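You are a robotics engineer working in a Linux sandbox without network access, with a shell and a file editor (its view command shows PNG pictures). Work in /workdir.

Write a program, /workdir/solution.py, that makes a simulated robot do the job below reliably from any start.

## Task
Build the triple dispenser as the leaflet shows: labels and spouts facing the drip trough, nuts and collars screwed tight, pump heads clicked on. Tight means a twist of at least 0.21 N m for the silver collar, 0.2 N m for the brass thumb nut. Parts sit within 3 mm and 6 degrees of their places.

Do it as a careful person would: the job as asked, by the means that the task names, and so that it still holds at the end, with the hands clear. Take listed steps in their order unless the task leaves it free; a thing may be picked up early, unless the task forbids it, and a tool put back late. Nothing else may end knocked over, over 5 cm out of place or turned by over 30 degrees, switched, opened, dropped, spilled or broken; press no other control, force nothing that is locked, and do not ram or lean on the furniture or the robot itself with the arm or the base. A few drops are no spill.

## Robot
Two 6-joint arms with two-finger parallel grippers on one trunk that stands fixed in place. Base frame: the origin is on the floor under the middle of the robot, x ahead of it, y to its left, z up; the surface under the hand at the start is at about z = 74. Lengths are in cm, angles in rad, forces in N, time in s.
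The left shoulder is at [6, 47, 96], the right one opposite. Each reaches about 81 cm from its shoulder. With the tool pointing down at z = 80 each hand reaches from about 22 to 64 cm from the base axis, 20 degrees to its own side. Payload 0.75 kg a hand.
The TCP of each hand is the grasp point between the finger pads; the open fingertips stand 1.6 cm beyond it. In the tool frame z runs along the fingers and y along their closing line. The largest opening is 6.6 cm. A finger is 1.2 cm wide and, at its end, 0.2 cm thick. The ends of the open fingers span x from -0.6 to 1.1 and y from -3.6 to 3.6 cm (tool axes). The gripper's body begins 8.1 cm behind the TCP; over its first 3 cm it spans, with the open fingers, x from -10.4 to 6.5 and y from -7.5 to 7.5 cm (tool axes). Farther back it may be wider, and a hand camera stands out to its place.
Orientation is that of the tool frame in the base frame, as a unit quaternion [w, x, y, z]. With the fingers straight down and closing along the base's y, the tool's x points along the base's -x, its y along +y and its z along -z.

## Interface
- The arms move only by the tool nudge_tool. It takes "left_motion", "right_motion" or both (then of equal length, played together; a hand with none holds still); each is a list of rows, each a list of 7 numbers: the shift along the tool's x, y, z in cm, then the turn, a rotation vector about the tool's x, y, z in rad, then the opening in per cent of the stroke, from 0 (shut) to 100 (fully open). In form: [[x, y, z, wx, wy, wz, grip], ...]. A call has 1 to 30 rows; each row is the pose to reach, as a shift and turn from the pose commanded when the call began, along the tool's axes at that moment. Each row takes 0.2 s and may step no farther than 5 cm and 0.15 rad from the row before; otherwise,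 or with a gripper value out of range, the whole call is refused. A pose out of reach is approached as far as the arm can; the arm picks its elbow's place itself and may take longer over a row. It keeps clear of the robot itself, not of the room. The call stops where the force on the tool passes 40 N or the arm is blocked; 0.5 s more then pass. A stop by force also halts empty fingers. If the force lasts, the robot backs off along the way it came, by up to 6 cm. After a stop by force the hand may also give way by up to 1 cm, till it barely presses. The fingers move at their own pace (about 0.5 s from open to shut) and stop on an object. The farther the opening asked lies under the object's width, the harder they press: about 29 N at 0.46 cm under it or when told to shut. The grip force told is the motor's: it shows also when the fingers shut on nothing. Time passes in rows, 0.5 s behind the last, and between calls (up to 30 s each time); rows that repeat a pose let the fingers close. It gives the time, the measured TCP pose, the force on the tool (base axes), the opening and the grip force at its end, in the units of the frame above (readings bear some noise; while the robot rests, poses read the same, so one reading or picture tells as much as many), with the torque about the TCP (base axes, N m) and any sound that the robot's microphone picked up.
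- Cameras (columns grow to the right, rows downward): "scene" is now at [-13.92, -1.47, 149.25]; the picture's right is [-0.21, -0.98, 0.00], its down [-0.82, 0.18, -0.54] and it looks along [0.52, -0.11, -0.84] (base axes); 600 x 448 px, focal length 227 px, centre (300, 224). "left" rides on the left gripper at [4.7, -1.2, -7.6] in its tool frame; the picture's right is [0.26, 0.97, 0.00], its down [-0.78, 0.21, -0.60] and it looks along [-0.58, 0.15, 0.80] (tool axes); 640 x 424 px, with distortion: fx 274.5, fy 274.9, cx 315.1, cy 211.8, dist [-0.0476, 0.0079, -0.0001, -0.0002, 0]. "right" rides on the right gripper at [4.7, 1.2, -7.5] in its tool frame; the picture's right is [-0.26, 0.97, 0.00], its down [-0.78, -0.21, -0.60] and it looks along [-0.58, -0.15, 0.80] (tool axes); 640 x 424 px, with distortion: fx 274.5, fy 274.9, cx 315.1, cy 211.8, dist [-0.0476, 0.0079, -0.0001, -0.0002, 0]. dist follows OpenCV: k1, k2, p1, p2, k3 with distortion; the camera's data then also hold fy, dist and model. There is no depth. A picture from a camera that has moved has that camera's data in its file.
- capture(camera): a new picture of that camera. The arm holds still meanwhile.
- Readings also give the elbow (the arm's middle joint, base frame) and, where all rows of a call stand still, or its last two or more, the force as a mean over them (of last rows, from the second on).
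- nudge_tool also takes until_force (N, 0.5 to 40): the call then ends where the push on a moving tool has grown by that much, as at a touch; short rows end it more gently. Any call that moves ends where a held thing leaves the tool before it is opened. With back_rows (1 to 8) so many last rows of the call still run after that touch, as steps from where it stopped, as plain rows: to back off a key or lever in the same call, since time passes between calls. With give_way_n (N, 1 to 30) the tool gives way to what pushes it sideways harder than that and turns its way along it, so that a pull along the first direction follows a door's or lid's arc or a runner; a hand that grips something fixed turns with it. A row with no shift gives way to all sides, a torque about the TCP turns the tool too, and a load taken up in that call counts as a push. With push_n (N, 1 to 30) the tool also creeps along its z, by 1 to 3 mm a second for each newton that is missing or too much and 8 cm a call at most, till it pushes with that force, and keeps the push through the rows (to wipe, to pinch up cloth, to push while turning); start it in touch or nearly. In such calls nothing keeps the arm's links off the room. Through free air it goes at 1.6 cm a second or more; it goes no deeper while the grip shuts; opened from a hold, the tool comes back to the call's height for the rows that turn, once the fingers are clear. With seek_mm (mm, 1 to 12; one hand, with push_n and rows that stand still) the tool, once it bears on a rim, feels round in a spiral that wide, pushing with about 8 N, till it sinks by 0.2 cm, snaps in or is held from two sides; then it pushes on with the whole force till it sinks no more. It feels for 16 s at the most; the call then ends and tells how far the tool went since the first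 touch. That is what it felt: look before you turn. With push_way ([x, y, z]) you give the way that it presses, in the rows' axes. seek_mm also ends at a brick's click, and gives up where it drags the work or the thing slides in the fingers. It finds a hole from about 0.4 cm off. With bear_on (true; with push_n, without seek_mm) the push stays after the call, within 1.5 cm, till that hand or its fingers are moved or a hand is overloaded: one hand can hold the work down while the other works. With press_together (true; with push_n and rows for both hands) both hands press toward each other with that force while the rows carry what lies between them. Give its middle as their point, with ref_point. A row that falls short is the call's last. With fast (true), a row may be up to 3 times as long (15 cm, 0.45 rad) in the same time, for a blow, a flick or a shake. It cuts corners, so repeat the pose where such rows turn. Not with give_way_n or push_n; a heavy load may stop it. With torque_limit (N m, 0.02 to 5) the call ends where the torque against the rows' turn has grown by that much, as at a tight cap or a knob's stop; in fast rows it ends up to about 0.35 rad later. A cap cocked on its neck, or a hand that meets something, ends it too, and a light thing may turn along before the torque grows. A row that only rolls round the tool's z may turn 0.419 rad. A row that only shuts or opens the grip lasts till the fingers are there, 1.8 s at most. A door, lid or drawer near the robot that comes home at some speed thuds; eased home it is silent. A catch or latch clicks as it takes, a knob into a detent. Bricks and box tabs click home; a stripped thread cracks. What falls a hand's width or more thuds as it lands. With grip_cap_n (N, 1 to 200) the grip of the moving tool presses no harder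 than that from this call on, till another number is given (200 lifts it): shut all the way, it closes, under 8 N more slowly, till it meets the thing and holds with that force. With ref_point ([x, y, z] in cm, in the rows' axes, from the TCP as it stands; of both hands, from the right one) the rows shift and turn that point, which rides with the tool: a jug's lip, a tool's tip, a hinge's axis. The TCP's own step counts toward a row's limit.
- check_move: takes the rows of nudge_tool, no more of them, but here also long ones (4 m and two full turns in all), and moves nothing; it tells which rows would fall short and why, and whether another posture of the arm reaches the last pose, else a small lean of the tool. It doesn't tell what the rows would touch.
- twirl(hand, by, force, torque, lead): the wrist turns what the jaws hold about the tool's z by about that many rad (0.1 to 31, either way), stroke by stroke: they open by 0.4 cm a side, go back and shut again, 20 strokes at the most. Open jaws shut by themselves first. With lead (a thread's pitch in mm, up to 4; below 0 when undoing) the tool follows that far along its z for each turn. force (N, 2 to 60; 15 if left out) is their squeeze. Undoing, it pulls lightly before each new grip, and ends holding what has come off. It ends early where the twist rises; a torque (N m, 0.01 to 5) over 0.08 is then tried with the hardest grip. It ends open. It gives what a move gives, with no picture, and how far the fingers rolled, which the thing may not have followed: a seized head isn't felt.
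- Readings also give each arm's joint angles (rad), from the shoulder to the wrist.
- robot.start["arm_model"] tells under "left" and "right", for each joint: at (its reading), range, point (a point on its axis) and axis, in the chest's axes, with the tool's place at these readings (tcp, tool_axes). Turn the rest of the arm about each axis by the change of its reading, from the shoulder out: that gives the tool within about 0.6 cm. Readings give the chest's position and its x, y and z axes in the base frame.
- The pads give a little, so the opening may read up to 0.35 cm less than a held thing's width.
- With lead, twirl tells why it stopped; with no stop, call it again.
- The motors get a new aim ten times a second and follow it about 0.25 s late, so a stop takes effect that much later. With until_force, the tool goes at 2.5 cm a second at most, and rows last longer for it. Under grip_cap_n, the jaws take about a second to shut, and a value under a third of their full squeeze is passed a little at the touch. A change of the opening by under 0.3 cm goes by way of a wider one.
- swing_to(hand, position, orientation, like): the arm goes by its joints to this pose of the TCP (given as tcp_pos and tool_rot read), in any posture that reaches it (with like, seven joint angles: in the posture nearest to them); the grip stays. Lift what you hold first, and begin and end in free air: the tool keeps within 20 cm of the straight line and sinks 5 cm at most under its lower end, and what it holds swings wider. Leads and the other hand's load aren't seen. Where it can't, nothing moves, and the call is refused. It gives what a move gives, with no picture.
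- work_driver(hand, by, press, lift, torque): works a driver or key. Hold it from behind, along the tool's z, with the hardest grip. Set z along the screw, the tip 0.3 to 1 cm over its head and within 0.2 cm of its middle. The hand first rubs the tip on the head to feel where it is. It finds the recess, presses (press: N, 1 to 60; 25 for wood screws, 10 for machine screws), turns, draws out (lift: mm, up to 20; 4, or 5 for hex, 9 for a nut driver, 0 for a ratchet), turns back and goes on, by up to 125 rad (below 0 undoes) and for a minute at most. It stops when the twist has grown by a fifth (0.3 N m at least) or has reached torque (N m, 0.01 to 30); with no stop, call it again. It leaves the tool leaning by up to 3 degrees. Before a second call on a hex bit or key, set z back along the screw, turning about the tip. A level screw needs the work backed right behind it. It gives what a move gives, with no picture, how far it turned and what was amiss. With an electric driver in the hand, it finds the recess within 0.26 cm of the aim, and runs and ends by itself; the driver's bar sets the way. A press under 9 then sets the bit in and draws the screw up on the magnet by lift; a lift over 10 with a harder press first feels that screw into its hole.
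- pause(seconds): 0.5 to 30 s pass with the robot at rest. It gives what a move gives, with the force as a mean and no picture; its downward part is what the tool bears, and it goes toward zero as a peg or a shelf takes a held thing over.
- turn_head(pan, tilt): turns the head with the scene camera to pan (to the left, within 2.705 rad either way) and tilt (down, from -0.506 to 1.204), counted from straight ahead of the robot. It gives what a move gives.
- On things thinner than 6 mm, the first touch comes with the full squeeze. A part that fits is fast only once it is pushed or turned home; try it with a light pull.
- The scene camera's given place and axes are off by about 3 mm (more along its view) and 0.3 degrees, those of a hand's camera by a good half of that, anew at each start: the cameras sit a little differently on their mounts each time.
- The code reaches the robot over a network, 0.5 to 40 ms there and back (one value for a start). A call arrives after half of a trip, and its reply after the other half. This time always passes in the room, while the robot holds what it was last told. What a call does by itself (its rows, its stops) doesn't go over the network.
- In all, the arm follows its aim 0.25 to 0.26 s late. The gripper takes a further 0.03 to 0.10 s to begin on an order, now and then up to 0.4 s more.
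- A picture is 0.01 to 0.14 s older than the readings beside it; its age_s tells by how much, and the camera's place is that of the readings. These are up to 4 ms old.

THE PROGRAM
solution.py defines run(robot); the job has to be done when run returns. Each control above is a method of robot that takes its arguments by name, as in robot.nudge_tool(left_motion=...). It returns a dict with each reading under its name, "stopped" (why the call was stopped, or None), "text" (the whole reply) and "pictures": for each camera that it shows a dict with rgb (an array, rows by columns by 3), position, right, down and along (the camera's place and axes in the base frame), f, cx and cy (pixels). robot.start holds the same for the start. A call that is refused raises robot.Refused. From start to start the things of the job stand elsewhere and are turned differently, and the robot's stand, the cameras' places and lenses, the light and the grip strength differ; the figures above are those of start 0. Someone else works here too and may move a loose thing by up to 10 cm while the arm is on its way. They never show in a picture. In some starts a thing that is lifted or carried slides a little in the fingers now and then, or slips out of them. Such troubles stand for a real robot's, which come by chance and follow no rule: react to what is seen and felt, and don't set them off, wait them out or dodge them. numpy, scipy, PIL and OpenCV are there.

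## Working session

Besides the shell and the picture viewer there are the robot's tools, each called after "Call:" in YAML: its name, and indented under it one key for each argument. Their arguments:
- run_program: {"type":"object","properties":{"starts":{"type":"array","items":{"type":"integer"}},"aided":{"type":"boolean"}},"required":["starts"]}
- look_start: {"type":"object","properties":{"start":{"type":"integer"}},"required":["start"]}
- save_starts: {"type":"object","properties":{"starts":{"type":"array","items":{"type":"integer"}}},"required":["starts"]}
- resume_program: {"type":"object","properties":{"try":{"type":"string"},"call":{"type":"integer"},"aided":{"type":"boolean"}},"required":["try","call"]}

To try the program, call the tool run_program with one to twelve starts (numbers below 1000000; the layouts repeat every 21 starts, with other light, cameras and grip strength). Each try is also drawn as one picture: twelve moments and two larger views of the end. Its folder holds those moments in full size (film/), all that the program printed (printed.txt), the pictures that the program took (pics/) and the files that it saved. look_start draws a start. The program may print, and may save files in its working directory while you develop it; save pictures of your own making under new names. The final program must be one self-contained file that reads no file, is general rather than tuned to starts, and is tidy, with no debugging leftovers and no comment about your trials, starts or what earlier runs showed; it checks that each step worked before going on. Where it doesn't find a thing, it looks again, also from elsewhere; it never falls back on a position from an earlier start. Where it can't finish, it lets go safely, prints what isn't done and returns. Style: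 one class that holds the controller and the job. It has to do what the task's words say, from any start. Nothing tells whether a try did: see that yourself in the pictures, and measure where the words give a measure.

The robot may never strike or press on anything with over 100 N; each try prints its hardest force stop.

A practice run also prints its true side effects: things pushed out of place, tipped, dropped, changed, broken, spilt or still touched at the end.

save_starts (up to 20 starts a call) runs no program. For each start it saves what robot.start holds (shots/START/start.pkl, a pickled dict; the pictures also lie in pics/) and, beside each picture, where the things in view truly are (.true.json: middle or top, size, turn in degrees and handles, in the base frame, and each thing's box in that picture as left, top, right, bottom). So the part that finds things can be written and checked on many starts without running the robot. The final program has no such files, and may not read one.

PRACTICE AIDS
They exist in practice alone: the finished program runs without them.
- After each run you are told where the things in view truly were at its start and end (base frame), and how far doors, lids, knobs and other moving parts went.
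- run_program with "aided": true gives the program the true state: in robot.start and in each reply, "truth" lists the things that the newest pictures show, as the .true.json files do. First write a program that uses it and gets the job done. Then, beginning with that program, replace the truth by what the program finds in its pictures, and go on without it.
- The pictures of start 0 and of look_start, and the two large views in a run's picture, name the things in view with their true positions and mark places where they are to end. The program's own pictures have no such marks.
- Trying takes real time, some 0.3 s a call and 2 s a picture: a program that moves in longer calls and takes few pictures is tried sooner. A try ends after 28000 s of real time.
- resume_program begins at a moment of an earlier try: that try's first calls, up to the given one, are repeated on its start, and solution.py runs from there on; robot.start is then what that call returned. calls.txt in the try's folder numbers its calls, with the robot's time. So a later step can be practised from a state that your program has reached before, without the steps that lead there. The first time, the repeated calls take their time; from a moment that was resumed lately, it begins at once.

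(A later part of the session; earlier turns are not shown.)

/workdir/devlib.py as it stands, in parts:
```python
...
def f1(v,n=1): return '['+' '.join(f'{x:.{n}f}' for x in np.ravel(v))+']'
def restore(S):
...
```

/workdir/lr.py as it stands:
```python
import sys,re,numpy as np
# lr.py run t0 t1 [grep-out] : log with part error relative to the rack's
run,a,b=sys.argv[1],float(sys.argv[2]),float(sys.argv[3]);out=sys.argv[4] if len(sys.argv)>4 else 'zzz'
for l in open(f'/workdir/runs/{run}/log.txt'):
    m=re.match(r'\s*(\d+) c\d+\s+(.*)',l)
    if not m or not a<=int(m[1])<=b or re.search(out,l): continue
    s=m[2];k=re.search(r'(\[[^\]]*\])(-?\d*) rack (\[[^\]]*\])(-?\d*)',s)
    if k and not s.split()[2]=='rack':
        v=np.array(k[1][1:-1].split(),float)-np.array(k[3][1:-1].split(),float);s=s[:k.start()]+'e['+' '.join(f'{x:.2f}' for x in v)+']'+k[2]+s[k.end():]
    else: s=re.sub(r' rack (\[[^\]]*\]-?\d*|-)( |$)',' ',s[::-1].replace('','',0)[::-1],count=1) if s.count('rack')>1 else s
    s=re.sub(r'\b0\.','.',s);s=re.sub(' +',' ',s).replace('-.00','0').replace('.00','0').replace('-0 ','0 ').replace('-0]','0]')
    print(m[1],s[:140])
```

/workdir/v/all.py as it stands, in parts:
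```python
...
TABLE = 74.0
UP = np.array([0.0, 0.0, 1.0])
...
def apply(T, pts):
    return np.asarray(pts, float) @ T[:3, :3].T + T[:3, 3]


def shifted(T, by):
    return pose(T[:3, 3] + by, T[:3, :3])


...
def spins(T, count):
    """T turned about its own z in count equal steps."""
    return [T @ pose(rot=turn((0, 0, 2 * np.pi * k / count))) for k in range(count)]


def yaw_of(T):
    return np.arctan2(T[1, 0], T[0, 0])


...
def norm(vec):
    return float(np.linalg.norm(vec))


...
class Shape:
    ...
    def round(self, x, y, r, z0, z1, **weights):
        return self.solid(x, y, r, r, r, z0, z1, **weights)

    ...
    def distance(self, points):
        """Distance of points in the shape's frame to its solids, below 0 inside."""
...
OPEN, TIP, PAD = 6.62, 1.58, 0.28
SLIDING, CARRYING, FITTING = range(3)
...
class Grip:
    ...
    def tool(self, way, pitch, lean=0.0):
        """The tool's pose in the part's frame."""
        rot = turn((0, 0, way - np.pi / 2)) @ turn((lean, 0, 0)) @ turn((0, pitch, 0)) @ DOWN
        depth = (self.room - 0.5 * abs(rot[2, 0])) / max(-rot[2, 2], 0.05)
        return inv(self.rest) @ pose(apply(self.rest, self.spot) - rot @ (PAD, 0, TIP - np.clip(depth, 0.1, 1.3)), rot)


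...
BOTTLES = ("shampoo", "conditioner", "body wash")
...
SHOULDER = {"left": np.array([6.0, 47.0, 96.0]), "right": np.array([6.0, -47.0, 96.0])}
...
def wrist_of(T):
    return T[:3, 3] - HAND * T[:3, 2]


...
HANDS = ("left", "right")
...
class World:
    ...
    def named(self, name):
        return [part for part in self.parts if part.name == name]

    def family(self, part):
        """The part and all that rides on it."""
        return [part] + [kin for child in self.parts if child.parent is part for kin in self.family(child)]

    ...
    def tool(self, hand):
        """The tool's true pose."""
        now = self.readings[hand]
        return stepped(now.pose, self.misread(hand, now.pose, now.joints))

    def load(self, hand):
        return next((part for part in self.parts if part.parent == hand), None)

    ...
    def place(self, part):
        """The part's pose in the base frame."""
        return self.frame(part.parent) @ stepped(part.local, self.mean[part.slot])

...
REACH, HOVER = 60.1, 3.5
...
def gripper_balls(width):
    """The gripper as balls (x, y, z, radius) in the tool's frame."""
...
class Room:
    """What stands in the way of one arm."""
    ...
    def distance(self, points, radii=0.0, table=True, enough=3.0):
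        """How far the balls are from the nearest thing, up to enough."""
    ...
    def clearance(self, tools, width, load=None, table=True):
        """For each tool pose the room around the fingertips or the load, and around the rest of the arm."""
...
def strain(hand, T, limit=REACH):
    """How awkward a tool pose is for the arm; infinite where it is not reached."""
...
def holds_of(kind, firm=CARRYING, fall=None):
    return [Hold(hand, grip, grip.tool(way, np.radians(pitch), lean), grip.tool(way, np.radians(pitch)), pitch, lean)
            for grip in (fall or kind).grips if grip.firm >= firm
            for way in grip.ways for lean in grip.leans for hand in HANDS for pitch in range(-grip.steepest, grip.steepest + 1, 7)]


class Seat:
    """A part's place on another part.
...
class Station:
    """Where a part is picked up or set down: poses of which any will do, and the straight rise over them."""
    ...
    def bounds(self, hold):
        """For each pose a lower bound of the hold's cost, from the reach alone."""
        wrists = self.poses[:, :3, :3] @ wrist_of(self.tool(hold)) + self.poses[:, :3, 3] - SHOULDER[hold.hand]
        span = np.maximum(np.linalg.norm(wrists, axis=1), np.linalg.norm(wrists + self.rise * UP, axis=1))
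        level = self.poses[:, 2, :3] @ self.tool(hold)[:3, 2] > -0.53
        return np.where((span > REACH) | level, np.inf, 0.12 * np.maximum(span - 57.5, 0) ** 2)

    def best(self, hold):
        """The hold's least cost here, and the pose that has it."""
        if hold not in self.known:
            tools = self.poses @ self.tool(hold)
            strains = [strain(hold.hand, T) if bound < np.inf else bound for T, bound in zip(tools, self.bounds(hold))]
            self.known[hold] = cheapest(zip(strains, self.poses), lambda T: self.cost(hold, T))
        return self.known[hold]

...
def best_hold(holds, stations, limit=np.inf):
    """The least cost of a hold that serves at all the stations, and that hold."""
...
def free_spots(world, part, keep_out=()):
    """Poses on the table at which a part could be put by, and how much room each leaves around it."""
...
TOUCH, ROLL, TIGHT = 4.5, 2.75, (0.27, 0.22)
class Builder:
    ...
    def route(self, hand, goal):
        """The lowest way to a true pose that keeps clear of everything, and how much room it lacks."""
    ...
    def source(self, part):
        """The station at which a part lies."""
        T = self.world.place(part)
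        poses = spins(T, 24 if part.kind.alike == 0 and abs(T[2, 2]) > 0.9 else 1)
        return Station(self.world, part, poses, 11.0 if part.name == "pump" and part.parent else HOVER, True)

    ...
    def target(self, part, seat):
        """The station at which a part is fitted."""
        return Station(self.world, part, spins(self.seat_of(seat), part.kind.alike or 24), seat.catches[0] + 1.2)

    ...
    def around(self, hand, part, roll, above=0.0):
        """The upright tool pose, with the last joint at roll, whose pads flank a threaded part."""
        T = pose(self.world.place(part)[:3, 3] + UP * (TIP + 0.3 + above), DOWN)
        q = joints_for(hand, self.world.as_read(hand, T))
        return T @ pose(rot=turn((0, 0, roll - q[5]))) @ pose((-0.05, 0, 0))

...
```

```bash
cd /workdir; cat src/g_find.py; ls runs/023_start47 | head -80 | tr '\n' ' '; tail -30 runs/023_start47/printed.txt | cut -c1-250
```

```text
# ------------------------------------------------------------------ finding things

CELL = 0.35
SURE = {"conditioner": 0.08, "head": 0.26, "nut": 0.25, "trough": 0.25, "bar": 0.27, "grid": 0.2, "collar": 0.19}
WHOLE_TABLE = (16, 84, -66, 66)


def table_outline(view):
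    """The corners of the table top, from a view of all of it."""
    image = (painted("table", view.tint) > 0.5).astype(np.uint8) * view.free
    count, labels = cv2.connectedComponents(cv2.morphologyEx(image, cv2.MORPH_OPEN, np.ones((3, 3))))
    top = labels == 1 + np.bincount(labels.ravel(), minlength=count + 1)[1:].argmax()
    spots, boxes = view.on_level(np.argwhere(top)[::3, ::-1], TABLE)[:, :2], []
    for yaw in np.radians(np.arange(-15, 15.1, 0.5)):
        rot = turn((0, 0, yaw))[:2, :2]
        (x0, y0), (x1, y1) = np.percentile(spots @ rot, (1, 99), axis=0) + [[-0.9], [0.9]]
        boxes.append(((x1 - x0) * (y1 - y0), np.array([(x0, y0), (x1, y0), (x1, y1), (x0, y1)]) @ rot.T))
    return min(boxes, key=lambda box: box[0])[1]


def stencil(kind, rest, levels):
    """The cuts through a resting shape at some levels, less a band around them, on the search grid."""
    half = int((np.linalg.norm(apply(rest, kind.shape.corners)[..., :2], axis=-1).max() + 1.5) / CELL)
    x, y = np.meshgrid(*[np.arange(-half, half + 1) * CELL] * 2, indexing="ij")
    cuts = [kind.shape.distance(apply(inv(rest), np.c_[x.ravel(), y.ravel(), np.full(x.size, level)])) for level in levels]
    inside = np.min(cuts, 0).reshape(x.shape) < 0.03
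    away = ndimage.distance_transform_edt(~inside) * CELL
    band = (away > 0.4) & (away < 1.3)
    return (inside / max(inside.sum(), 1) - band / band.sum()).astype(np.float32)


class Search:
    """Looks for kinds of things in several views at once, leaving out what is known."""

    def __init__(self, world, views, area=WHOLE_TABLE, without=()):
        self.world, self.views = world, views
        self.x, self.y = np.meshgrid(np.arange(area[0], area[1], CELL), np.arange(area[2], area[3], CELL), indexing="ij")
        self.roofs = [np.zeros(view.free.shape, np.float32) for view in views]
        self.known, self.vacant = [], np.ones(self.x.shape, bool)
        self.inside = world.from_edge(np.stack([self.x, self.y], -1))
        self.reached = np.hypot(self.x - SHOULDER["left"][0], np.abs(self.y) - SHOULDER["left"][1]) < 77
        for part in world.parts:
            if part not in without:
                self.leave_out(part.shape, world.place(part))

    def leave_out(self, shape, T):
        self.known.append((shape, T))
        near = np.hypot(self.x - T[0, 3], self.y - T[1, 3]) < norm(np.abs(shape.box).max(0))
        floor = np.c_[self.x[near], self.y[near], np.full(near.sum(), TABLE + 0.15)]
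        self.vacant[near] &= shape.distance(apply(inv(T), floor)) > 0
        for view, roof in zip(self.views, self.roofs):
            own = np.zeros_like(roof)
            for corners in sorted(apply(T, shape.corners), key=lambda c: c[:, 2].max()):
                view.cover(own, corners, float(corners[:, 2].max()), 1)
            np.maximum(roof, own, out=roof)

    def paint_map(self, paint, level):
        """How much of a paint the views show at each cell of a level over the table."""
        size = self.x.shape[::-1]
        few = [cv2.resize(axis, (size[0] // 8 + 2, size[1] // 8 + 2), interpolation=cv2.INTER_LINEAR) for axis in (self.x, self.y)]
        cells = np.c_[few[0].ravel(), few[1].ravel(), np.full(few[0].size, TABLE + level)]
        total, weight = np.zeros(self.x.shape, np.float32), np.float32(0.05)
        for view, roof in zip(self.views, self.roofs):
            local = apply(inv(view.T), cells)
            sharp = np.minimum(view.focal[0] / np.maximum(local[:, 2], 1) / 8, 1.5) * (local[:, 2] > 2)
            pixels, sharp = (cv2.resize(values.astype(np.float32).reshape(few[0].shape + (-1,)), size)
                             for values in (view.pixels(local), sharp))
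            clear = sharp * view.sample(view.free, pixels) * (view.sample(roof, pixels) < TABLE + level - 0.6)
            total, weight = total + clear * painted(paint, view.sample(view.tint, pixels)), weight + clear
        return (total / weight).astype(np.float32)

    def candidates(self, kind, rest, count):
        """The likeliest poses by colour alone, and the step between the turns that were tried."""
        if rest[2, 2] > 0.9:
            levels, stencils = kind.levels, [stencil(kind, rest, [level]) for level in kind.levels]
        else:
            levels, stencils = apply(rest, kind.shape.middle)[2:], [stencil(kind, rest, np.arange(0.1, 5, 0.2))]
        vacant = self.inside > (0.5 if rest[2, 2] > 0.9 else 2.5)
        if rest[2, 2] < 0.9 or rest[2, 3] == 0:
            vacant &= self.vacant
        maps = [self.paint_map(kind.paint, level) * vacant for level in levels]
        first, last = kind.turns if abs(rest[2, 2]) > 0.9 else (0, 2 * np.pi)
        step = np.clip(3.5 / (len(stencils[0]) * CELL), 0.1, 0.26)
        best, yaws = np.full(self.x.shape, -1, np.float32), np.zeros(self.x.shape)
        for yaw in np.arange(first, last + 0.01, step):
            score = 0
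            for image, cut in zip(maps, stencils):
                spin = cv2.getRotationMatrix2D((len(cut) // 2,) * 2, np.degrees(yaw), 1)
                score = score + cv2.filter2D(image, -1, cv2.warpAffine(cut, spin, cut.shape), borderType=cv2.BORDER_CONSTANT)
            yaws[score > best] = yaw
            best = np.maximum(best, score)
        best = best / len(levels) * (self.inside > 0) * (self.reached | (not kind.grips))
        peaks = np.argwhere((best == ndimage.maximum_filter(best, 9)) & (best > 0.08))
        peaks = sorted(map(tuple, peaks), key=lambda p: -best[p])[:count]
        return [(best[p], standing(self.x[p], self.y[p], yaws[p]) @ rest) for p in peaks], step

    def confirm(self, kind, T, twist):
        """The edge contrast that the best views show for a thing near T, and where they show it."""
        seen = [outline(view, kind.shape, T)[3].sum() * view.focal[0] / norm(T[:3, 3] - view.T[:3, 3]) for view in self.views]
        scores, steps, weights = [], [], []
        for k in np.argsort(seen)[::-1][:4]:
            view = self.views[k]
            if seen[k] > 0.2 * max(seen):
                edges = outline(view, kind.shape, T, self.known)
                score, at = slide(view, kind, T, 1.0, twist, edges)
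                scores.append(score)
                steps.append(gap(T, at))
                weights.append(edges[3].sum() * view.focal[0] / norm(T[:3, 3] - view.T[:3, 3]) + 1e-6)
        if not scores:
            return 0.0, T
        return np.average(scores, weights=weights), stepped(T, np.average(steps, 0, weights * (np.array(scores) + 0.01) ** 4))

    def likelier(self, kind, one, another):
        """Whether the edges that only one pose would show are clearer than those that only another would."""
        total = 0.0
        for view in self.views:
            poses = [slide(view, kind, T, 0.5, 0.05, outline(view, kind.shape, T, self.known))[1] for T in (one, another)]
            edges = [outline(view, kind.shape, T, self.known) for T in poses]
            for sign, (_, pixels, normals, _), rival in zip((1, -1), edges, edges[::-1]):
                only = cdist(pixels, rival[1]).min(1, initial=99) > 0.2 * view.focal[0] / norm(one[:3, 3] - view.T[:3, 3])
                if only.any():
                    offsets, clear = view.nearest_edges(pixels[only], normals[only], 1.5)
                    total += sign * (clear * (np.abs(offsets) < 1.3) - 0.45).sum()
        return total > 0

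    def find(self, kind, count=1, rests=(np.eye(4),)):
        """Likely (score, pose) of a kind in any of the rests, best first; a score over 1 is that of a thing that is there."""
        scored, chosen, middle = [], [], kind.shape.middle
        for rest in rests:
            candidates, step = self.candidates(kind, rest, count + 3)
            for colour, T in candidates:
                if colour >= 0.35 * candidates[min(count, len(candidates)) - 1][0]:
                    doubts = kind.doubts if abs(rest[2, 2]) > 0.9 else (0, 180)
                    ways = [stepped(T, np.r_[0, 0, 0, 0, 0, np.radians(yaw)], apply(T, middle)) for yaw in doubts]
                    edge, T = max((self.confirm(kind, way, step) for way in ways), key=lambda c: c[0])
                    scored.append((np.sqrt(colour) * edge ** 2 / SURE.get(kind.name, 0.17), T))
        for score, T in sorted(scored, key=lambda c: -c[0]):
            rival = next((entry for entry in chosen if norm((apply(T, middle) - apply(entry[1], middle))[:2]) < 2), None)
            if rival is None:
                chosen.append([score, T])
            elif score > 0.6 * rival[0] and T[2, :3] @ rival[1][2, :3] < 0.95 and self.likelier(kind, T, rival[1]):
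                rival[1] = T
        return chosen
calls.txt film film.png log.txt o014.jpg o015.jpg o016.jpg o017.jpg o018.jpg o019.jpg o020.jpg o021.jpg o022.jpg o023.jpg o024.jpg o025.jpg o026.jpg o027.jpg o028.jpg o029.jpg o030.jpg o031.jpg o032.jpg o033.jpg o034.jpg o035.jpg o036.jpg o037.jpg o038.jpg o039.jpg o040.jpg o041.jpg o042.jpg o043.jpg o044.jpg o045.jpg o046.jpg o047.jpg o048.jpg o049.jpg o050.jpg o051.jpg o052.jpg o053.jpg o054.jpg o055.jpg o056.jpg o057.jpg o058.jpg o059.jpg o060.jpg o061.jpg o062.jpg o063.jpg o064.jpg o065.jpg o066.jpg o067.jpg o068.jpg o073.jpg o074.jpg o075.jpg o080.jpg o081.jpg o082.jpg o083.jpg o084.jpg o085.jpg o086.jpg o087.jpg o088.jpg o089.jpg o090.jpg o091.jpg o092.jpg o093.jpg o094.jpg o095.jpg o096.jpg o097.jpg Giving up: the right arm has no free way.
Not fitted: 1 x nut, 3 x pump, 3 x collar, 3 x head
>sh >tr >he >co >nu D ~ ~ t g >bo b <the conditioner slipped from the fingers> seek:conditioner right:conditioner >co seek:conditioner c s <the sleeve slipped from the fingers> seek:sleeve right:sleeve >sl seek:sleeve >sl s s >ba ~ b >nu n ~ ~ <the r
```

```bash
cd /workdir; tail -40 runs/023_start47/log.txt | cut -c1-170; cat > t75.py <<'EOF'
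from devlib import *
S=pickle.load(open('runs/023_start47/state842.pkl','rb'));b=restore(S);W=b.world
for h in HANDS: print(h,f1(W.tool(h)[:3,3]),f1(W.readings[h].joints,2),W.load(h))
for p in W.parts: print(p.name,f1(W.place(p)[:3,3]),p.parent if isinstance(p.parent,str) else p.parent and p.parent.name)
nut=[p for p in W.named('nut') if not p.fitted][0]
for hand in HANDS:
    goal=b.around(hand,nut,-ROLL,HOVER);b.grip[hand]=100*(nut.kind.grips[0].width+1.5)/OPEN
    print(hand,'goal',f1(goal[:3,3]),strain(hand,goal),norm(wrist_of(goal)-SHOULDER[hand]))
    lack,tools=b.route(hand,goal);print(lack,tools and len(tools))
EOF
OMP_NUM_THREADS=1 python3 t75.py
```

```text
 1330 c798   wiggle 0.25 0.4 [-0.15 -0.42 1.35][-0.5 -0.4 0.0]
 1333 c800   lower 0.73 [0.08 -0.54 1.73][-0.9 -0.6 -0.0] F [-3 5 -1] TOUCH [-1 -0 11]
 1334 c801 aim [0.00 0.00 0.00] 0.0
 1334 c802    #178 r  nut - rack [0.88 0.33 0.06]-1 [0.27 -0.78 2.94][-1.2 -1.4 -0.0]
 1334 c803    #179 l  nut - rack [0.86 0.35 0.06]-1 [0.37 -0.77 2.90][-1.4 -1.2 -0.0]
 1338 c806    #180 r  nut - rack [0.86 0.36 0.06]-1 [-0.01 0.01 1.92][0.4 -0.1 0.0]
 1338 c807    #181 l  nut - rack [0.87 0.38 0.06]-1 [0.03 0.01 1.90][0.4 -0.1 0.0]
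 1341 c808   lower 1.55 [0.06 -0.21 1.97][-0.5 -0.5 -0.0] F [7 -9 -0]
 1346 c812   lower 0.73 [0.01 -0.31 1.35][-0.7 -0.6 -0.0] F [-0 -0 -1] TOUCH [-3 3 9]
 1359 c813   wiggle 0.4 0.4 [-0.28 -0.26 1.35][-0.2 -0.1 0.0]
 1362 c815   lower 0.73 [-0.20 -0.38 1.33][-0.3 -0.5 -0.0] F [1 -1 -1] TOUCH [-1 1 10]
 1363 c816 aim [0.00 0.00 0.00] 0.0
 1363 c817    #182 r  nut - rack [0.85 0.38 0.06]-1 [-0.22 -0.45 2.41][-0.7 -2.1 -0.0]
 1363 c818    #183 l  nut - rack [0.85 0.38 0.06]-1 [-0.27 -0.43 2.44][-0.7 -1.4 -0.0]
 1368 c821    #184 r  nut - rack [0.85 0.38 0.06]-1 [-0.03 -0.03 2.04][-0.1 -0.2 0.0]
 1368 c822    #185 l  nut - rack [0.86 0.40 0.06]-1 [-0.08 -0.02 2.05][-0.1 0.4 -0.0]
 1373 c826    #186 l  nut - rack [0.85 0.40 0.06]-1 [0.04 0.06 1.73][0.1 -0.1 0.0]
 1376 c828   lower 1.55 [-0.09 0.07 1.60][0.1 0.3 -0.0] F [2 -4 1]
 1382 c833   lower 0.73 [-0.08 0.02 0.94][0.1 0.0 -0.0] F [-6 8 4]
 1385 c835   lower 0.38 [-0.10 0.02 0.93][-0.0 0.0 -0.0] F [5 -5 2] TOUCH [-4 5 11]
 1388 c837   lower 0.43 [-0.18 0.08 0.95][0.1 0.2 -0.0] F [-2 3 -2] TOUCH [-4 5 8]
 1391 c841    #187 l  nut - rack [0.85 0.30 0.06]-1
 1391 c841 == screw nut
 1396 c842 TROUBLE the right arm has no free way
 1396 c842 == fit nut
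 1396 c842 == screw nut
 1396 c842 TROUBLE the right arm has no free way
 1396 c842 == fit nut
 1396 c842 == screw nut
 1396 c842 TROUBLE the right arm has no free way
 1396 c842 == fit nut
 1396 c842 == screw nut
 1396 c842 TROUBLE the right arm has no free way
 1396 c842 == fit nut
 1396 c842 == screw nut
 1396 c842 TROUBLE the right arm has no free way
 1396 c842 == fit nut
 1396 c842 == screw nut
 1396 c842 TROUBLE the right arm has no free way
 1404 c844 == end
left [26.9 51.0 106.2] [0.19 -0.49 2.03 -0.02 1.63 0.42] None
right [30.2 -11.9 98.8] [0.92 -0.14 2.21 0.31 0.34 -0.51] None
rack [37.3 -9.6 74.1] None
leaflet [74.1 -5.2 74.1] None
stand [58.4 -44.6 74.1] None
pump [55.7 -49.3 75.2] stand
pump [58.4 -44.6 75.2] stand
pump [61.1 -39.8 75.1] stand
shampoo [40.1 -2.9 74.9] rack
body wash [39.1 -16.7 74.9] rack
trough [33.9 -9.4 74.8] rack
grid [34.0 -9.1 75.1] trough
bar [39.6 -9.8 84.8] rack
rest [68.9 -15.4 74.0] None
nut [40.4 3.0 86.0] rack
nut [38.6 -22.5 85.4] rack
conditioner [39.6 -9.9 74.9] rack
head [51.6 -28.9 73.9] None
head [49.7 -57.6 74.0] None
head [32.0 -32.0 74.0] None
sleeve [40.5 3.0 76.2] rack
sleeve [38.6 -22.5 76.2] rack
collar [44.3 -40.7 74.0] None
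collar [39.5 -33.3 74.0] None
collar [57.5 -25.2 74.0] None
left goal [40.4 3.1 91.4] 0.5488837181268821 57.85283964257723
-0.3495615840574189 34
right goal [40.3 3.0 91.4] inf 62.58980390139061
inf None
```

```bash
cd /workdir; grep -n "==\|TROUBLE\|dragged\|down\|grasp" runs/023_start49/log.txt | tail -42 | cut -c1-150; cat runs/023_start49/printed.txt | cut -c1-900; grep -h "drag" runs/023_start47/log.txt
```

```text
293:  995 c615 grasp nut left 0 0 0.0 [47.1 45.1 74.0]
307: 1044 c646 == screw nut
344: 1161 c712 == fit pump
345: 1161 c712 grasp pump right 0 0 0.0 [56.8 -30.4 75.2]
369: 1248 c774 == fit pump
370: 1248 c774 grasp pump right 7 0 0.3 [57.2 -25.0 75.2]
396: 1323 c831 == fit pump
397: 1323 c831 grasp pump right 14 0 0.7 [57.4 -19.5 75.2]
420: 1399 c886 == fit collar
421: 1399 c886 grasp collar right 0 0 0.0 [37.0 -33.1 74.0]
449: 1458 c931 == screw collar
470: 1520 c966 == fit collar
471: 1520 c966 grasp collar right 0 0 0.0 [40.4 -26.1 74.0]
498: 1601 c1019 == screw collar
519: 1663 c1057 == fit collar
520: 1663 c1057 == drag to [53.6 -25.0]
521: 1663 c1057 grasp stand right 0 0 0.0 [57.1 -25.0 74.1]
527: 1689 c1070 dragged [53.2 -25.1] 87
528: 1689 c1070 grasp collar right 14 0 0.7 [65.2 -25.2 74.0]
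536: 1717 c1090 down collar [62.8 -35.5 74.0]
537: 1717 c1090 grasp collar right 0 0 0.0 [62.8 -35.5 74.0]
564: 1811 c1155 == screw collar
585: 1874 c1192 == fit head
586: 1874 c1192 grasp head right 0 0 0.0 [50.2 -50.4 74.0]
602: 1931 c1230 == fit head
603: 1931 c1230 grasp head right 0 0 0.0 [34.5 -39.2 73.9]
618: 1983 c1260 == fit head
619: 1983 c1260 == drag to [49.8 -20.8]
620: 1983 c1260 grasp stand right 0 2 0.0 [53.2 -25.1 74.1]
626: 2008 c1274 dragged [49.9 -20.9] 87
627: 2008 c1274 TROUBLE there is no way to move the head
628: 2015 c1275 == fit head
629: 2015 c1275 TROUBLE there is no way to move the head
630: 2015 c1275 == fit head
631: 2015 c1275 TROUBLE there is no way to move the head
632: 2015 c1275 == fit head
633: 2015 c1275 TROUBLE there is no way to move the head
634: 2015 c1275 == fit head
635: 2015 c1275 TROUBLE there is no way to move the head
636: 2015 c1275 == fit head
637: 2015 c1275 TROUBLE there is no way to move the head
638: 2050 c1277 == end
Giving up: there is no way to move the head.
Not fitted: 1 x head
>gr >tr >he D D ^ ~ ~ ^ ~ t g ~ b c s >sl s s b >nu ~ n n p p p c c D >co c h h D <there is no way to move the head> <there is no way to move the head> <there is no way to move the head> <there is no way to move the head> <there is no way to move the head> <there is no way to move the head> | anchors 20 real 3107 cpu 369 MB 298
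  189 c109 == drag to [36.3 -9.3]
  227 c131 dragged [37.3 -9.9] -92
```

```bash
cd /workdir; cat src/c_parts.py
```

```text
# ------------------------------------------------------------------ the parts

# The rack's frame has x along the row of bottles and the trough on its -y side.
PLATE, POCKET, ROW, GUTTER, PITCH, ROD, ROD_TOP = 2.1, 0.75, 2.24, -3.46, 7.0, 12.8, 12.5
BOTTLE, SLEEVE, BAR, NUT, COLLAR, FLANGE, PUMP = 12.6, 8.6, 0.5, 1.3, 1.8, 9.55, 12.9
STAND, HOLES = 10.6, (-5.5, 0.0, 5.5)
OPEN, TIP, PAD = 6.62, 1.58, 0.28
SLIDING, CARRYING, FITTING = range(3)
ALONG, ACROSS = (0, 180), (90, 270)


def rack_shape():
    shape = Shape().filler(-14.8, 14.8, -6.25, 6.25, 0, POCKET)
    for y0, y1 in ((-6.25, GUTTER - 1.92), (GUTTER + 1.92, ROW - 2.71), (ROW + 2.71, 6.25)):
        shape.filler(-14.8, 14.8, y0, y1, 0, PLATE)
    for side in (-1, 1):
        shape.filler(*sorted((side * 2.71, side * 4.29)), -1.6, 6.25, 0, PLATE)
        shape.filler(*sorted((side * 9.71, side * 14.8)), -1.6, 6.25, 0, PLATE)
        shape.filler(*sorted((side * 10.12, side * 14.8)), -6.25, 0, 0, PLATE)
        shape.round(side * ROD, ROW, 0.39, PLATE, ROD_TOP, top=0.3, foot=0)
    shape.rim(0, 0, 14.8, 6.25, 0, PLATE).rim(0, 0, 14.8, 6.25, 0, 0.22, 0.5)
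    for x, y, a, b in [(0, GUTTER, 10.12, 1.92)] + [(k * PITCH, ROW, 2.71, 2.71) for k in (-1, 0, 1)]:
        shape.rim(x, y, a, b, 0, PLATE, 0.7).rim(x, y, a, b, 0, POCKET, 0.15)
    return shape


def trough_shape():
    shape = Shape().filler(-9.8, 9.8, -1.7, 1.7, 0, 0.28)
    for side in (-1, 1):
        shape.filler(-9.7, 9.7, *sorted((side * 1.52, side * 1.8)), 0.1, 2.55)
        shape.filler(*sorted((side * 9.72, side * 10)), -1.5, 1.5, 0.1, 2.55)
    shape.walls.append((0, 0, 10, 1.8, 0.4, 0, 2.6, 0.5))
    return shape.rim(0, 0, 10, 1.8, 0.4, 2.55).rim(0, 0, 10, 1.8, 0.4, 0.1, 0.5).rim(0, 0, 9.72, 1.52, 0.1, 2.55)


def grid_shape():
    shape = Shape().solid(0, 0, 9.5, 1.4, 0, 1.85, 2.05, foot=0, wall=0).rim(0, 0, 9.45, 1.36, 0, 1.85, 0.8)
    for side in (-1, 1):
        shape.round(side * 3.5, 0, 0.66, 2.05, 3.4, foot=0.3).solid(side * 9.4, 0, 0.1, 1.4, 0, 0, 1.85, 0, 0.3, 0.5)
    for x in (k * PITCH + slot * 0.8 for k in (-1, 0, 1) for slot in range(-2, 3)):
        for edge, z in product((x - 0.24, x + 0.24), (1.85, 2.05)):
            shape.line((edge, -0.8, z), (edge, 0.8, z), 0.3, 0.5)
    return shape


def bottle_shape():
    shape = Shape().solid(0, 0, 2.6, 2.6, 0.6, 0.1, 8.7).solid(0, 0, 1.9, 1.9, 0.6, 8.7, 9.4, 0, 0, 0)
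    return shape.round(0, 0, 1.22, 9.4, BOTTLE, foot=0, wall=0.5).ring(0, 0, 0.93, BOTTLE, 2)


def bar_shape():
    shape = Shape().solid(0, 0, 14.6, 2.15, 0, 0, BAR, foot=0.5, wall=0)
    for x, r in ((-ROD, 0.45), (-PITCH, 1.44), (0, 1.44), (PITCH, 1.44), (ROD, 0.45)):
        shape.ring(x, 0, r, BAR)
    return shape


def ring_shape(outer, hole, bore, height, side=1.0):
    return Shape().round(0, 0, outer, 0, height, foot=0.3, wall=side).ring(0, 0, hole, height).ring(0, 0, bore, 0)


def nut_shape():
    shape = Shape().round(0, 0, 1.3, 0.38, NUT, foot=0.5).round(0, 0, 0.78, 0, 0.38, top=0)
    return shape.ring(0, 0, 0.41, NUT).ring(0, 0, 0.48, 0)


def pump_shape():
    shape = Shape().round(0, 0, 0.2, 0, 7, top=0, foot=0.5, wall=1.5).round(0, 0, 0.6, 7, FLANGE, top=0, foot=0, wall=0.5)
    shape.round(0, 0, 1.24, FLANGE, 9.73, foot=0.5, wall=0)
    return shape.round(0, 0, 0.68, 9.73, 11.1, foot=0.3).round(0, 0, 0.32, 11.1, PUMP, foot=0.3)


def head_shape():
    shape = Shape().round(0, 0, 1.2, 0, 2, foot=0.2, wall=0.5).ring(0, 0, 0.38, 0)
    return shape.solid(0, -2.7, 0.35, 1.7, 0, 1.3, 1.85, foot=0.5)


def stand_shape():
    shape = Shape().solid(0, 0, 8.5, 2, 0, 9.85, STAND, foot=0.5).solid(0, 0, 8.5, 3.5, 0, 0, 0.7, foot=0.5)
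    return shape.filler(-8.5, -7.8, -2, 2, 0, 10).filler(7.8, 8.5, -2, 2, 0, 10)


def rest_shape():
    shape = Shape().filler(-10, 10, -0.7, 0.7, 0, 0.6)
    return shape.filler(-10.9, -9.5, -2.7, 2.7, 0, 1.4).filler(9.5, 10.9, -2.7, 2.7, 0, 1.4)


def leaflet_shape():
    shape = Shape().filler(-21.2, 21.2, 0, 6, 0, 1).line((-21.2, -0.1, 0.3), (21.2, -0.1, 0.3), pitch=1)
    for side in (-21.3, 21.3):
        shape.line((side, 0, 0.3), (side, 15.4, 26.3), pitch=1)
    for step in range(10):
        shape.filler(-21.2, 21.2, 1.54 * step, 1.54 * step + 2, 2.63 * step, 2.63 * step + 2.63)
    return shape


class Grip:
    """Where the pads hold a part: a spot, the lowest level of the fingertips, the width, the closing lines.

    firm tells what the grip is good for: SLIDING the part, also CARRYING it, or also FITTING it.
    """

    def __init__(self, spot, floor, width, ways=(0,), spare=2.4, leans=(0,), cost=0.0, firm=FITTING, steepest=56):
        self.spot, self.room, self.width, self.ways = np.array(spot, float), spot[2] - floor, width, np.radians(ways)
        self.opening, self.loose, self.rest = min(width + spare, OPEN), width + 1.0, pose()
        self.leans, self.cost, self.firm, self.steepest = np.radians(leans), cost, firm, steepest

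    def tool(self, way, pitch, lean=0.0):
        """The tool's pose in the part's frame."""
        rot = turn((0, 0, way - np.pi / 2)) @ turn((lean, 0, 0)) @ turn((0, pitch, 0)) @ DOWN
        depth = (self.room - 0.5 * abs(rot[2, 0])) / max(-rot[2, 2], 0.05)
        return inv(self.rest) @ pose(apply(self.rest, self.spot) - rot @ (PAD, 0, TIP - np.clip(depth, 0.1, 1.3)), rot)


class Fall:
    """How a fallen part lies, tilted by some degrees about an axis, and the tilts at which it may be let go.

    Its grips are given by a spot, how far the fingertips reach below that, the width and the closing lines.
    """

    def __init__(self, tilt, onward, *grips, axis=(1, 0, 0)):
        self.tilt, self.onward, self.axis = tilt, onward, np.array(axis, float)
        self.grips = [Grip(spot, spot[2] - room, width, ways, 2.0, cost=0.5 * k, firm=CARRYING)
                      for k, (spot, room, width, ways) in enumerate(grips)]


class Kind:
    """A kind of thing: its shape and paint, the levels and turns at which it is sought, and its grips.

    alike tells how many turns about the upright look the same, 0 for a round thing; doubts are turns
    in degrees that colour alone does not tell apart; falls are the ways in which it may lie after a drop.
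    """

    def __init__(self, name, shape, paint, levels, alike, grips=(), turns=None, doubts=(0,), falls=()):
        self.name, self.shape, self.paint, self.levels, self.alike, self.grips = name, shape, paint, levels, alike, grips
        self.turns, self.doubts, self.falls = turns or (0, 2 * np.pi / alike if alike else 0), doubts, falls
        self.length = np.abs(shape.corners[..., :2]).max()
        self.size = max(self.length, shape.middle[2])
        for fall in falls:
            fall.rest = shape.tilted(fall.axis * fall.tilt)
            for grip in fall.grips:
                grip.rest = fall.rest

    def fall_of(self, T):
        """How a thing of this kind lies at the pose T; None if it stands."""
        return max(self.falls, key=lambda fall: fall.rest[2, :3] @ T[2, :3], default=None) if T[2, 2] < 0.9 else None


def bottle_kind(name, paint):
    neck = Grip((0, 0, 11.6), 10.5, 2.44, range(0, 360, 15))
    return Kind(name, bottle_shape(), paint, [4, 8, 11.5], 1, [neck], (0, np.pi / 2), (0, -30, 30),
                [Fall(90, (0,), *[((0, 0, z), 1.2, 5.2, ALONG) for z in (6.3, 3.5)])])


KINDS = {kind.name: kind for kind in (
    Kind("rack", rack_shape(), "black", [0.6], 1, [Grip((0, -1, 1.7), 1.0, 1.07, ACROSS, 1.8, (0, -8, 8))] + [
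        Grip((x, 1.6, 1.7), 1.0, 1.58, ALONG, 1.8, (0, -8, 8), 1.5) for x in (-3.5, 3.5)], (0, np.pi), (0, 180)),
    Kind("leaflet", leaflet_shape(), "white", [0.5], 1, turns=(-2.0, -1.1)),
    Kind("stand", stand_shape(), "wood", [0.5, 10.3], 2, [Grip((x, 0, 10.2), 9.4, 4.0, ACROSS) for x in (0, -2.8, 2.8)]),
    Kind("rest", rest_shape(), "wood", [1.0], 2),
    bottle_kind("shampoo", "brown"), bottle_kind("conditioner", "white"), bottle_kind("body wash", "green"),
    Kind("bar", bar_shape(), "steel", [1.8], 2, [Grip((0, 0, 0.3), -0.5, 4.3, ACROSS, 1.6)] + [
        grip for side in (-1, 1) for grip in (
            Grip((3.5 * side, 0, 0.3), -0.5, 4.3, ACROSS, 1.6, cost=0.6),
            Grip((3.5 * side, 0, 0.3), -0.25, 4.25, ALONG, 2.0, (0, -5, 5, -10, 10), 1.5, CARRYING, 35),
            Grip((13.3 * side, 0, 0.3), -0.5, 4.3, ACROSS, 1.4, (0, -6, 6, -12, 12), firm=SLIDING))]),
    Kind("trough", trough_shape(), "steel", [0.2], 2, [
        Grip((x, 0, 2.2), 1.5, 3.6, ACROSS, cost=abs(x) / 6) for x in (0, -3, 3)], falls=[
        Fall(90, (35, 45), *[((x, 1.5, 1.28), 0.9, 2.55, ACROSS) for x in (0, -3, 3)]),
        Fall(180, (123, -123), *[((x, 0, 0.4), 0.6, 3.6, ACROSS) for x in (0, -3, 3)])]),
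    Kind("grid", grid_shape(), "steel", [2.0], 2, [
        Grip((x, 0, 2.9), 2.15, 1.32, range(0, 360, 15), 1.4) for x in (-3.5, 3.5)], falls=[
        Fall(tilt, (0, 15, 28), *[((x, 0, 2.9), 0.65, 1.32, ALONG) for x in (-3.5, 3.5)]) for tilt in (90, 119)] + [
        Fall(180, (135, -135), *[((x, 0, 1.95), 0.5, 2.8, ACROSS) for x in (0, -3, 3)])]),
    Kind("sleeve", ring_shape(1.07, 0.52, 0.52, SLEEVE, 0.5), "steel", [8.4], 0, [Grip((0, 0, 7.5), 6.3, 2.14)],
         falls=[Fall(90, (0,), *[((0, 0, z), 0.95, 2.14, ALONG) for z in (5.8, 7.5, 3.5)])]),
    Kind("nut", nut_shape(), "brass", [0.8], 0, [Grip((0, 0, 0.8), 0.2, 2.6)],
         falls=[Fall(90, (0, 15), ((0, 0, 0.8), 0.65, 2.6, ALONG)), Fall(180, (90,), ((0, 0, 0.7), 0.55, 2.6, ALONG))]),
    Kind("collar", ring_shape(1.66, 0.74, 1.35, COLLAR), "steel", [1.2], 0, [Grip((0, 0, 1.2), 0.3, 3.32)],
         falls=[Fall(90, (0, 15), ((0, 0, 1.0), 0.8, 3.32, ALONG)), Fall(180, (90,), ((0, 0, 0.9), 0.75, 3.32, ALONG))]),
    Kind("head", head_shape(), "black", [1.6], 1, [
        Grip((0, 0, 1.3), 0.3, 2.4, [way + off for way in ALONG for off in (0, -15, 15, -30, 30)]),
        Grip((0, 0, 1.3), 0.3, 2.4, [way + off for way in ALONG for off in (-45, 45)], cost=1.5),
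        Grip((0, 0, 1.3), 0.3, 2.4, [way + off for way in ALONG for off in (-55, 55)], 4.2, cost=3.0, firm=CARRYING),
        Grip((0, -1.6, 1.55), 0.5, 5.6, ACROSS, cost=5.0)], falls=[
        Fall(90, (0, 15, 33), ((0, -1.6, 1.55), 0.95, 5.6, ACROSS), ((0, 0, 1), 0.45, 2.0, ALONG), axis=(0, side, 0)) for side in (-1, 1)] + [
        Fall(180, (90, -90), ((0, -1.6, 1.45), 0.5, 5.6, ACROSS), ((0, 0, 0.7), 0.8, 2.4, ALONG), axis=(0, 1, 0))]),
    Kind("pump", pump_shape(), "white", [9.6], 0, [Grip((0, 0, 10.7), 9.85, 1.36, spare=0.9)],
         falls=[Fall(84, (), ((0, 0, 10.6), 0.7, 1.36, ALONG))]),
)}
FURNITURE = ("rack", "stand", "rest", "leaflet")
BOTTLES = ("shampoo", "conditioner", "body wash")
STOCK = ({"stand": 1, "shampoo": 1, "body wash": 1, "trough": 1, "grid": 1, "bar": 1, "nut": 2},
         {"conditioner": 1, "head": 3, "sleeve": 2, "collar": 3})
NEEDED = {"trough": 1, "grid": 1, **dict.fromkeys(BOTTLES, 1), "sleeve": 2, "bar": 1, "nut": 2, "pump": 3, "collar": 3, "head": 3}
```

```bash
cd /workdir; cat > t75.py <<'EOF'
from devlib import *
import time
for st in (1260,1275):
  S=pickle.load(open(f'runs/023_start49/state{st}.pkl','rb'));b=restore(S);W=b.world
  for p in W.parts:
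    if p.parent is None: print(p.name,f1(W.place(p)[:3,3]),f'{np.degrees(yaw_of(W.place(p))):.0f}')
  head=[p for p in W.named('head') if not p.fitted][0]
  src=b.source(head)
  for hand in HANDS:
    for g in head.kind.grips:
      hs=[h for h in holds_of(head.kind) if h.hand==hand and h.grip is g]
      ok=[h for h in hs if src.bounds(h).min()<np.inf]
      c,h=best_hold(hs,[src]);print(hand,head.kind.grips.index(g),len(hs),len(ok),c,h and h.pitch)
EOF
OMP_NUM_THREADS=1 python3 t75.py; rm -f v/a.png; ls runs/023_start49/film | tr '\n' ' '
```

```text
rack [32.8 -6.6 74.0] -88
leaflet [68.8 18.4 74.1] -85
stand [53.2 -25.1 74.1] 88
rest [60.8 9.3 74.0] 95
head [69.6 -11.9 73.9] -110
left 0 170 0 inf None
left 1 68 0 inf None
left 2 68 0 inf None
left 3 34 0 inf None
right 0 170 7 inf None
right 1 68 6 inf None
right 2 68 6 inf None
right 3 34 0 inf None
rack [32.8 -6.6 74.0] -88
leaflet [68.8 18.4 74.1] -85
stand [49.9 -20.9 74.1] 87
rest [60.8 9.3 74.0] 95
head [69.6 -11.9 73.9] -110
left 0 170 0 inf None
left 1 68 0 inf None
left 2 68 0 inf None
left 3 34 0 inf None
right 0 170 7 inf None
right 1 68 6 7.244179637710687 49
right 2 68 6 8.741696941093407 49
right 3 34 0 inf None
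00_0s.png 01_66s.png 02_124s.png 03_185s.png 04_297s.png 05_475s.png 06_730s.png 07_947s.png 08_1173s.png 09_1370s.png 10_1685s.png 11_2050s.png 
```

```bash
cd /workdir; cat > t75.py <<'EOF'
from devlib import *
import time
S=pickle.load(open(f'runs/023_start49/state1275.pkl','rb'));b=restore(S);W=b.world
head=[p for p in W.named('head') if not p.fitted][0]
src=b.source(head);holds=holds_of(head.kind)
good=[h for h in holds if h.hand=='right' and src.bounds(h).min()<np.inf and src.best(h)[0]<np.inf]
print([(head.kind.grips.index(h.grip),h.pitch,round(src.best(h)[0],1)) for h in good])
spots=free_spots(W,head);print(len(spots))
t=time.time();n=0
for T,left in spots[::3]:
    st=Station(W,head,spins(T,24))
    r=[st.best(h)[0] for h in good]
    if min(r)<np.inf: n+=1;print(f1(T[:2,3]),f'{left:.1f}',f1(r))
    if n>12: break
print(time.time()-t)
bot=[p for p in W.parts if p.name in BOTTLES]
for bo in bot:
    print(bo.name,f1(W.place(bo)[:3,3]),[p.name for p in W.family(bo)])
    seat=Seat(bo,(0,0,14.95),[1.0],clicks=True);tg=b.target(head,seat)
    print({hand:best_hold([h for h in holds_of(head.kind,FITTING) if h.hand==hand],[tg])[0] for hand in HANDS})
EOF
OMP_NUM_THREADS=1 python3 t75.py; cat runs/0*_start28/printed.txt | cut -c1-300
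```

```text
[(1, 49, np.float64(0.7)), (2, 49, np.float64(0.7))]
391
2.1922473907470703
shampoo [34.8 0.4 74.8] ['shampoo', 'pump', 'collar']
{'left': np.float64(0.06377763744614626), 'right': np.float64(0.16126871319221756)}
body wash [35.3 -13.5 74.8] ['body wash', 'pump', 'head', 'collar']
{'left': np.float64(3.8218848218703707), 'right': np.float64(0.0391371943977911)}
conditioner [35.0 -6.5 74.8] ['conditioner', 'pump', 'head', 'collar']
{'left': np.float64(1.271040782569704), 'right': np.float64(0.052252406617299615)}
Giving up: there is no way to move the head.
Not fitted: 1 x head
>co >gr >tr >he D D <the rack is not where it should be> seek:rack ~ t g ~ b ~ c s >sl ~ s ~ s ~ b >nu n <the nut is not where it should be> seek:nut n p p p c ~ c D >co ~ c ~ ~ h h <there is no way to move the head> <there is no way to move the head> <there is no way to move the head> <there is no 
```

```bash
cd /workdir; cat > t75.py <<'EOF'
from devlib import *
import time
for st in (1260,):
  S=pickle.load(open(f'runs/023_start49/state{st}.pkl','rb'));b=restore(S);W=b.world
  head=[p for p in W.named('head') if not p.fitted][0]
  src=b.source(head);holds=holds_of(head.kind);T=W.place(head)
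  for h in holds:
    if h.hand=='right' and src.bounds(h).min()<np.inf:
        tools=[shifted(T@h.tool,UP*u) for u in (0,1.75,3.5)]
        out=[]
        for op in (h.grip.opening,h.grip.loose,h.grip.width):
            balls=gripper_balls(op);body=balls[:,2]<-1
            out.append((head.shape.distance(apply(h.tool,balls[body,:3]))-balls[body,3]).min())
        balls=gripper_balls(h.grip.opening);low=(apply(tools[0],balls[:,:3])[:,2]-balls[:,3]-TABLE)[body].min()
        cl={p.name:min(r.min() for r in Room(W,'right',[q for q in W.parts if q is not p]).clearance(tools,h.grip.opening,table=False)) for p in W.parts if p.parent is None and p is not head}
        print(head.kind.grips.index(h.grip),h.pitch,f'{np.degrees(yaw_of(h.tool)):.0f}',f'strain {max(strain(h.hand,t) for t in tools):.1f} own',f1(out,2),f'low {low:.1f}',{k:round(float(v),1) for k,v in cl.items() if v<2.9})
EOF
OMP_NUM_THREADS=1 python3 t75.py; grep -n "grasp head\|drag" runs/0*_start7/log.txt | tail; cat runs/0*_start7/printed.txt | cut -c1-300
```

```text
0 56 105 strain inf own [1.51 0.84 0.37] low -2.1 {'rack': 2.7, 'stand': 1.3}
0 42 120 strain inf own [0.89 0.34 -0.01] low 1.6 {'stand': -0.6}
0 49 120 strain inf own [0.59 0.11 -0.22] low -0.2 {'stand': -0.9}
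0 56 120 strain inf own [0.40 -0.20 -0.52] low -2.1 {'stand': -1.8}
0 56 -75 strain inf own [1.49 0.92 0.57] low 0.7 {'rack': 2.8, 'stand': 1.4}
0 56 -60 strain inf own [0.70 0.22 -0.11] low 0.7 {'stand': -1.7}
0 49 -60 strain inf own [0.98 0.42 0.06] low 1.6 {'stand': -0.5}
1 42 135 strain inf own [0.04 -0.16 -0.16] low 1.6 {'stand': -1.6}
1 49 135 strain 1.3 own [-0.17 -0.47 -0.47] low -0.2 {'stand': -1.7}
1 56 135 strain inf own [-0.28 -0.69 -0.80] low -2.0 {'stand': -3.3}
1 56 -45 strain inf own [-0.02 -0.44 -0.47] low 0.7 {'stand': -2.9}
1 49 -45 strain 0.7 own [0.14 -0.15 -0.16] low 1.6 {'stand': -0.9}
1 42 -45 strain inf own [0.38 0.13 0.11] low 1.9 {'stand': 1.1}
2 42 145 strain inf own [0.01 -0.16 -0.12] low 1.6 {'stand': -0.5}
2 49 145 strain 1.2 own [-0.17 -0.47 -0.32] low -0.2 {'stand': -0.9}
2 56 145 strain inf own [-0.20 -0.66 -0.38] low -2.0 {'stand': -2.2}
2 56 -35 strain inf own [-0.11 -0.47 -0.45] low 0.7 {'stand': -1.6}
2 49 -35 strain 0.7 own [0.06 -0.16 -0.16] low 1.6 {'stand': 0.0}
2 42 -35 strain inf own [0.30 0.11 0.11] low 1.9 {'stand': 1.9}
stand[-2.4 -0.1 -0.0][9 4 1] the rest is not where it was <the rest is not where it was> | real 123 cpu 26
FAIL not found: head, collar | anchors 2 real 156 cpu 40 MB 363
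```

View /workdir/runs/023_start49/film/11_2050s.png

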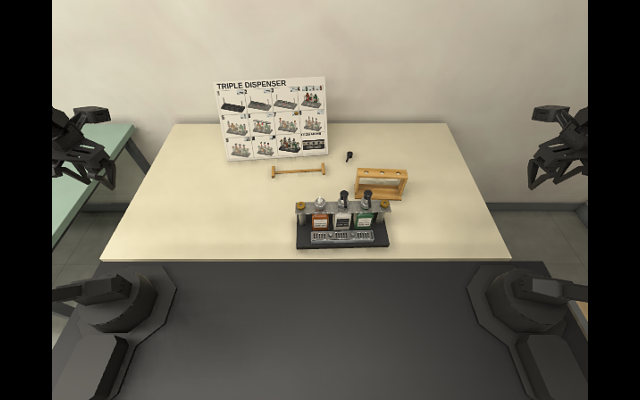

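```bash
cd /workdir; grep -n "== fit" runs/023_start49/log.txt | head -4; python3 lr.py 023_start49 330 600 '^\s*\d+ c\d+\s+!' | head -90
```

```text
46:  207 c108 == fit trough
83:  330 c186 == fit grid
99:  384 c227 == fit body wash
126:  482 c285 == fit conditioner
330 #39 r trough e[0 -.02 -.06]1
330 == fit grid
330 grasp grid right 0 1 .0 [42.7 -43.0 74.0]
337 #40 r grid e[.05 .04 -.02]0
340 #41 r grid e[.05 .04 -.02]0
347 width 1.16 22.8
349 in [.24 0 .72]
355 aim [0 0 0] .0
355 #42 l grid e[.02 -.07 -.14]1 [.21 .32 3.31][.4 -.2 .0]
355 #43 r grid e[.07 .04 -.16]1 [.25 .34 3.29][.3 -.4 -.7]
361 #44 l grid e[-.03 .07 -.08]0 [.05 .15 2.58][.5 -.0 .1]
361 #45 r grid e[-.03 -.01 -.08]0 [.04 .17 2.58][.5 -.0 -.0]
367 #46 r grid e[.01 .06 -.17]0 [-.01 .04 2.79][.2 -.0 -.1]
369 lower 2.52 [.02 -.17 2.49][-.5 -.0 -.1] F [-2 -3 0]
378 lower -.05 [.13 .36 .30][.6 -.4 -.1] F [-1 -2 1] TOUCH [-3 -4 8]
380 lower -.35 [.15 .41 .27][.9 -.2 -.0] F [-1 -1 2] TOUCH [-1 -2 14]
384 #47 r grid e[.09 -.03 -.15]0
384 == fit body wash
384 label body wash [.0 .0 1.0 -3.9] True
384 grasp body wash left 35 0 2.8 [51.0 27.8 74.0]
390 #48 l body wash e[-.03 .08 -.03]-0
392 #49 l body wash e[-.05 .07 -.03]-0
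398 width 2.39 23.0
399 in [.43 0 .79]
411 aim [0 0 0] .0
411 #50 r body wash e[-.04 -.13 .11]1 [-.54 -.19 2.65][-.1 .5 .4]
411 #51 l body wash e[-.02 -.06 .07]0 [-.51 -.12 2.61][-.2 .3 -.1]
420 #52 r body wash e[-.08 .03 .06]1 [-.07 .17 1.90][.5 .8 -.4]
420 #53 l body wash e[-.08 .04 .08]0 [-.08 .18 1.91][.6 .8 -.8]
425 #54 l body wash e[-.10 .01 .12]0 [.01 .06 1.75][-.1 1.4 -.3]
428 lower 1.60 [.37 -.07 1.92][-.3 -.2 .2] F [4 -9 -1]
437 lower -.05 [.46 -.83 1.73][-1.3 -.7 .0] F [-2 6 -2] TOUCH [0 -1 9]
450 wiggle .25 .4 [.32 .11 1.33][.0 -.3 .1]
454 lower -.05 [.47 -.72 1.29][-1.4 -.9 -.6] F [-1 -1 -1] TOUCH [0 0 7]
455 aim [0 0 0] .0
455 #55 r body wash e[-.05 .39 .21]0 [.25 .34 2.25][3.2 .9 -2.6]
455 #56 l body wash e[-.05 .45 .17]0 [.25 .40 2.30][4.1 .8 -2.3]
462 #57 r body wash e[-.07 .04 .04]0 [-.07 -.01 1.87][-.1 .7 -.1]
462 #58 l body wash e[-.03 0 -.06]0 [-.03 -.06 1.87][-.1 .6 -.3]
466 lower 1.60 [.21 -.18 1.98][-.3 -.1 .3] F [3 -5 0]
472 lower -.05 [.04 -.11 .24][-.0 .1 .1] F [0 0 2]
475 lower -.40 [.15 -.31 .09][-.6 .0 .1] F [-2 4 0] TOUCH [0 0 6]
479 lower -.35 [.17 -.31 .05][-.8 -.3 -.3] F [-1 3 0] TOUCH [1 -4 7]
482 #59 l body wash e[.09 .02 -.03]1
482 == fit conditioner
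482 label conditioner [-.6 -1.0 1.4 -1.8] True
482 grasp conditioner left 21 0 1.2 [31.4 17.0 74.0]
488 #60 l conditioner e[.06 0 -.01]-0
490 #61 l conditioner e[.06 -.02 -.01]-1
496 width 2.4 22.8
498 in [.34 0 .65]
502 aim [0 0 0] .0
502 #62 r conditioner e[-.04 -.20 .12]1 [-.58 -.36 2.87][-1.2 .5 .8]
502 #63 l conditioner e[-.04 -.08 .08]0 [-.58 -.13 2.83][-.3 .4 .2]
510 #64 r conditioner e[-.09 .04 .04]0 [-.13 -.02 1.89][-.0 .3 .1]
510 #65 l conditioner e[-.15 .03 .05]2 [-.09 -.03 1.90][.1 .3 1.3]
514 #66 l conditioner e[.06 .03 -.03]1 [.02 -.02 1.92][.1 -.2 -1.3]
523 lower 1.60 [-.05 .18 1.28][.2 .2 .3] F [-1 2 1]
530 lower -.05 [.04 -.07 .04][.0 -.1 .1] F [0 -1 4]
532 lower -.35 [.17 -.21 .06][-.4 -.3 .4] F [-1 0 1] TOUCH [2 -3 5]
535 #67 l conditioner e[-.05 -.06 -.02]1
535 == fit shampoo
535 label shampoo [1.4 .0 .0 -1.8] True
535 grasp shampoo left 7 0 .3 [31.1 44.2 74.0]
541 #68 l shampoo e[-.14 .07 -.02]1
544 #69 l shampoo e[-.14 .07 -.02]1
548 width 2.43 23.3
549 in [.28 0 .48]
564 aim [0 0 0] .0
564 #70 r shampoo e[-.02 -.03 -.13]-2 [-.17 .21 2.34][-1.0 1.1 -2.5]
564 #71 l shampoo e[-.04 -.01 -.04]0 [-.20 .23 2.43][-.0 .3 -.9]
571 #72 r shampoo e[.02 .02 -.12]0 [-.03 .06 1.95][-.2 .1 -.1]
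571 #73 l shampoo e[.02 -.03 -.09]1 [-.04 .02 1.98][-.1 -.0 .1]
573 lower 1.60 [-.06 .08 1.48][.2 .1 .1] F [-1 1 1]
579 lower -.05 [-.02 -.11 0][-.0 .1 -.6] F [0 1 -1] TOUCH [0 1 6]
580 lower -.35 [.06 -.19 -.02][-.2 -.2 -.1] F [4 -3 4]
584 #74 l shampoo e[-.03 .07 -.05]0
584 == fit sleeve
584 grasp sleeve left 28 0 2.0 [44.7 33.2 74.0]
592 #75 l sleeve e[-.05 .15 -.09]
594 #76 l sleeve e[-.07 .13 -.08]
```

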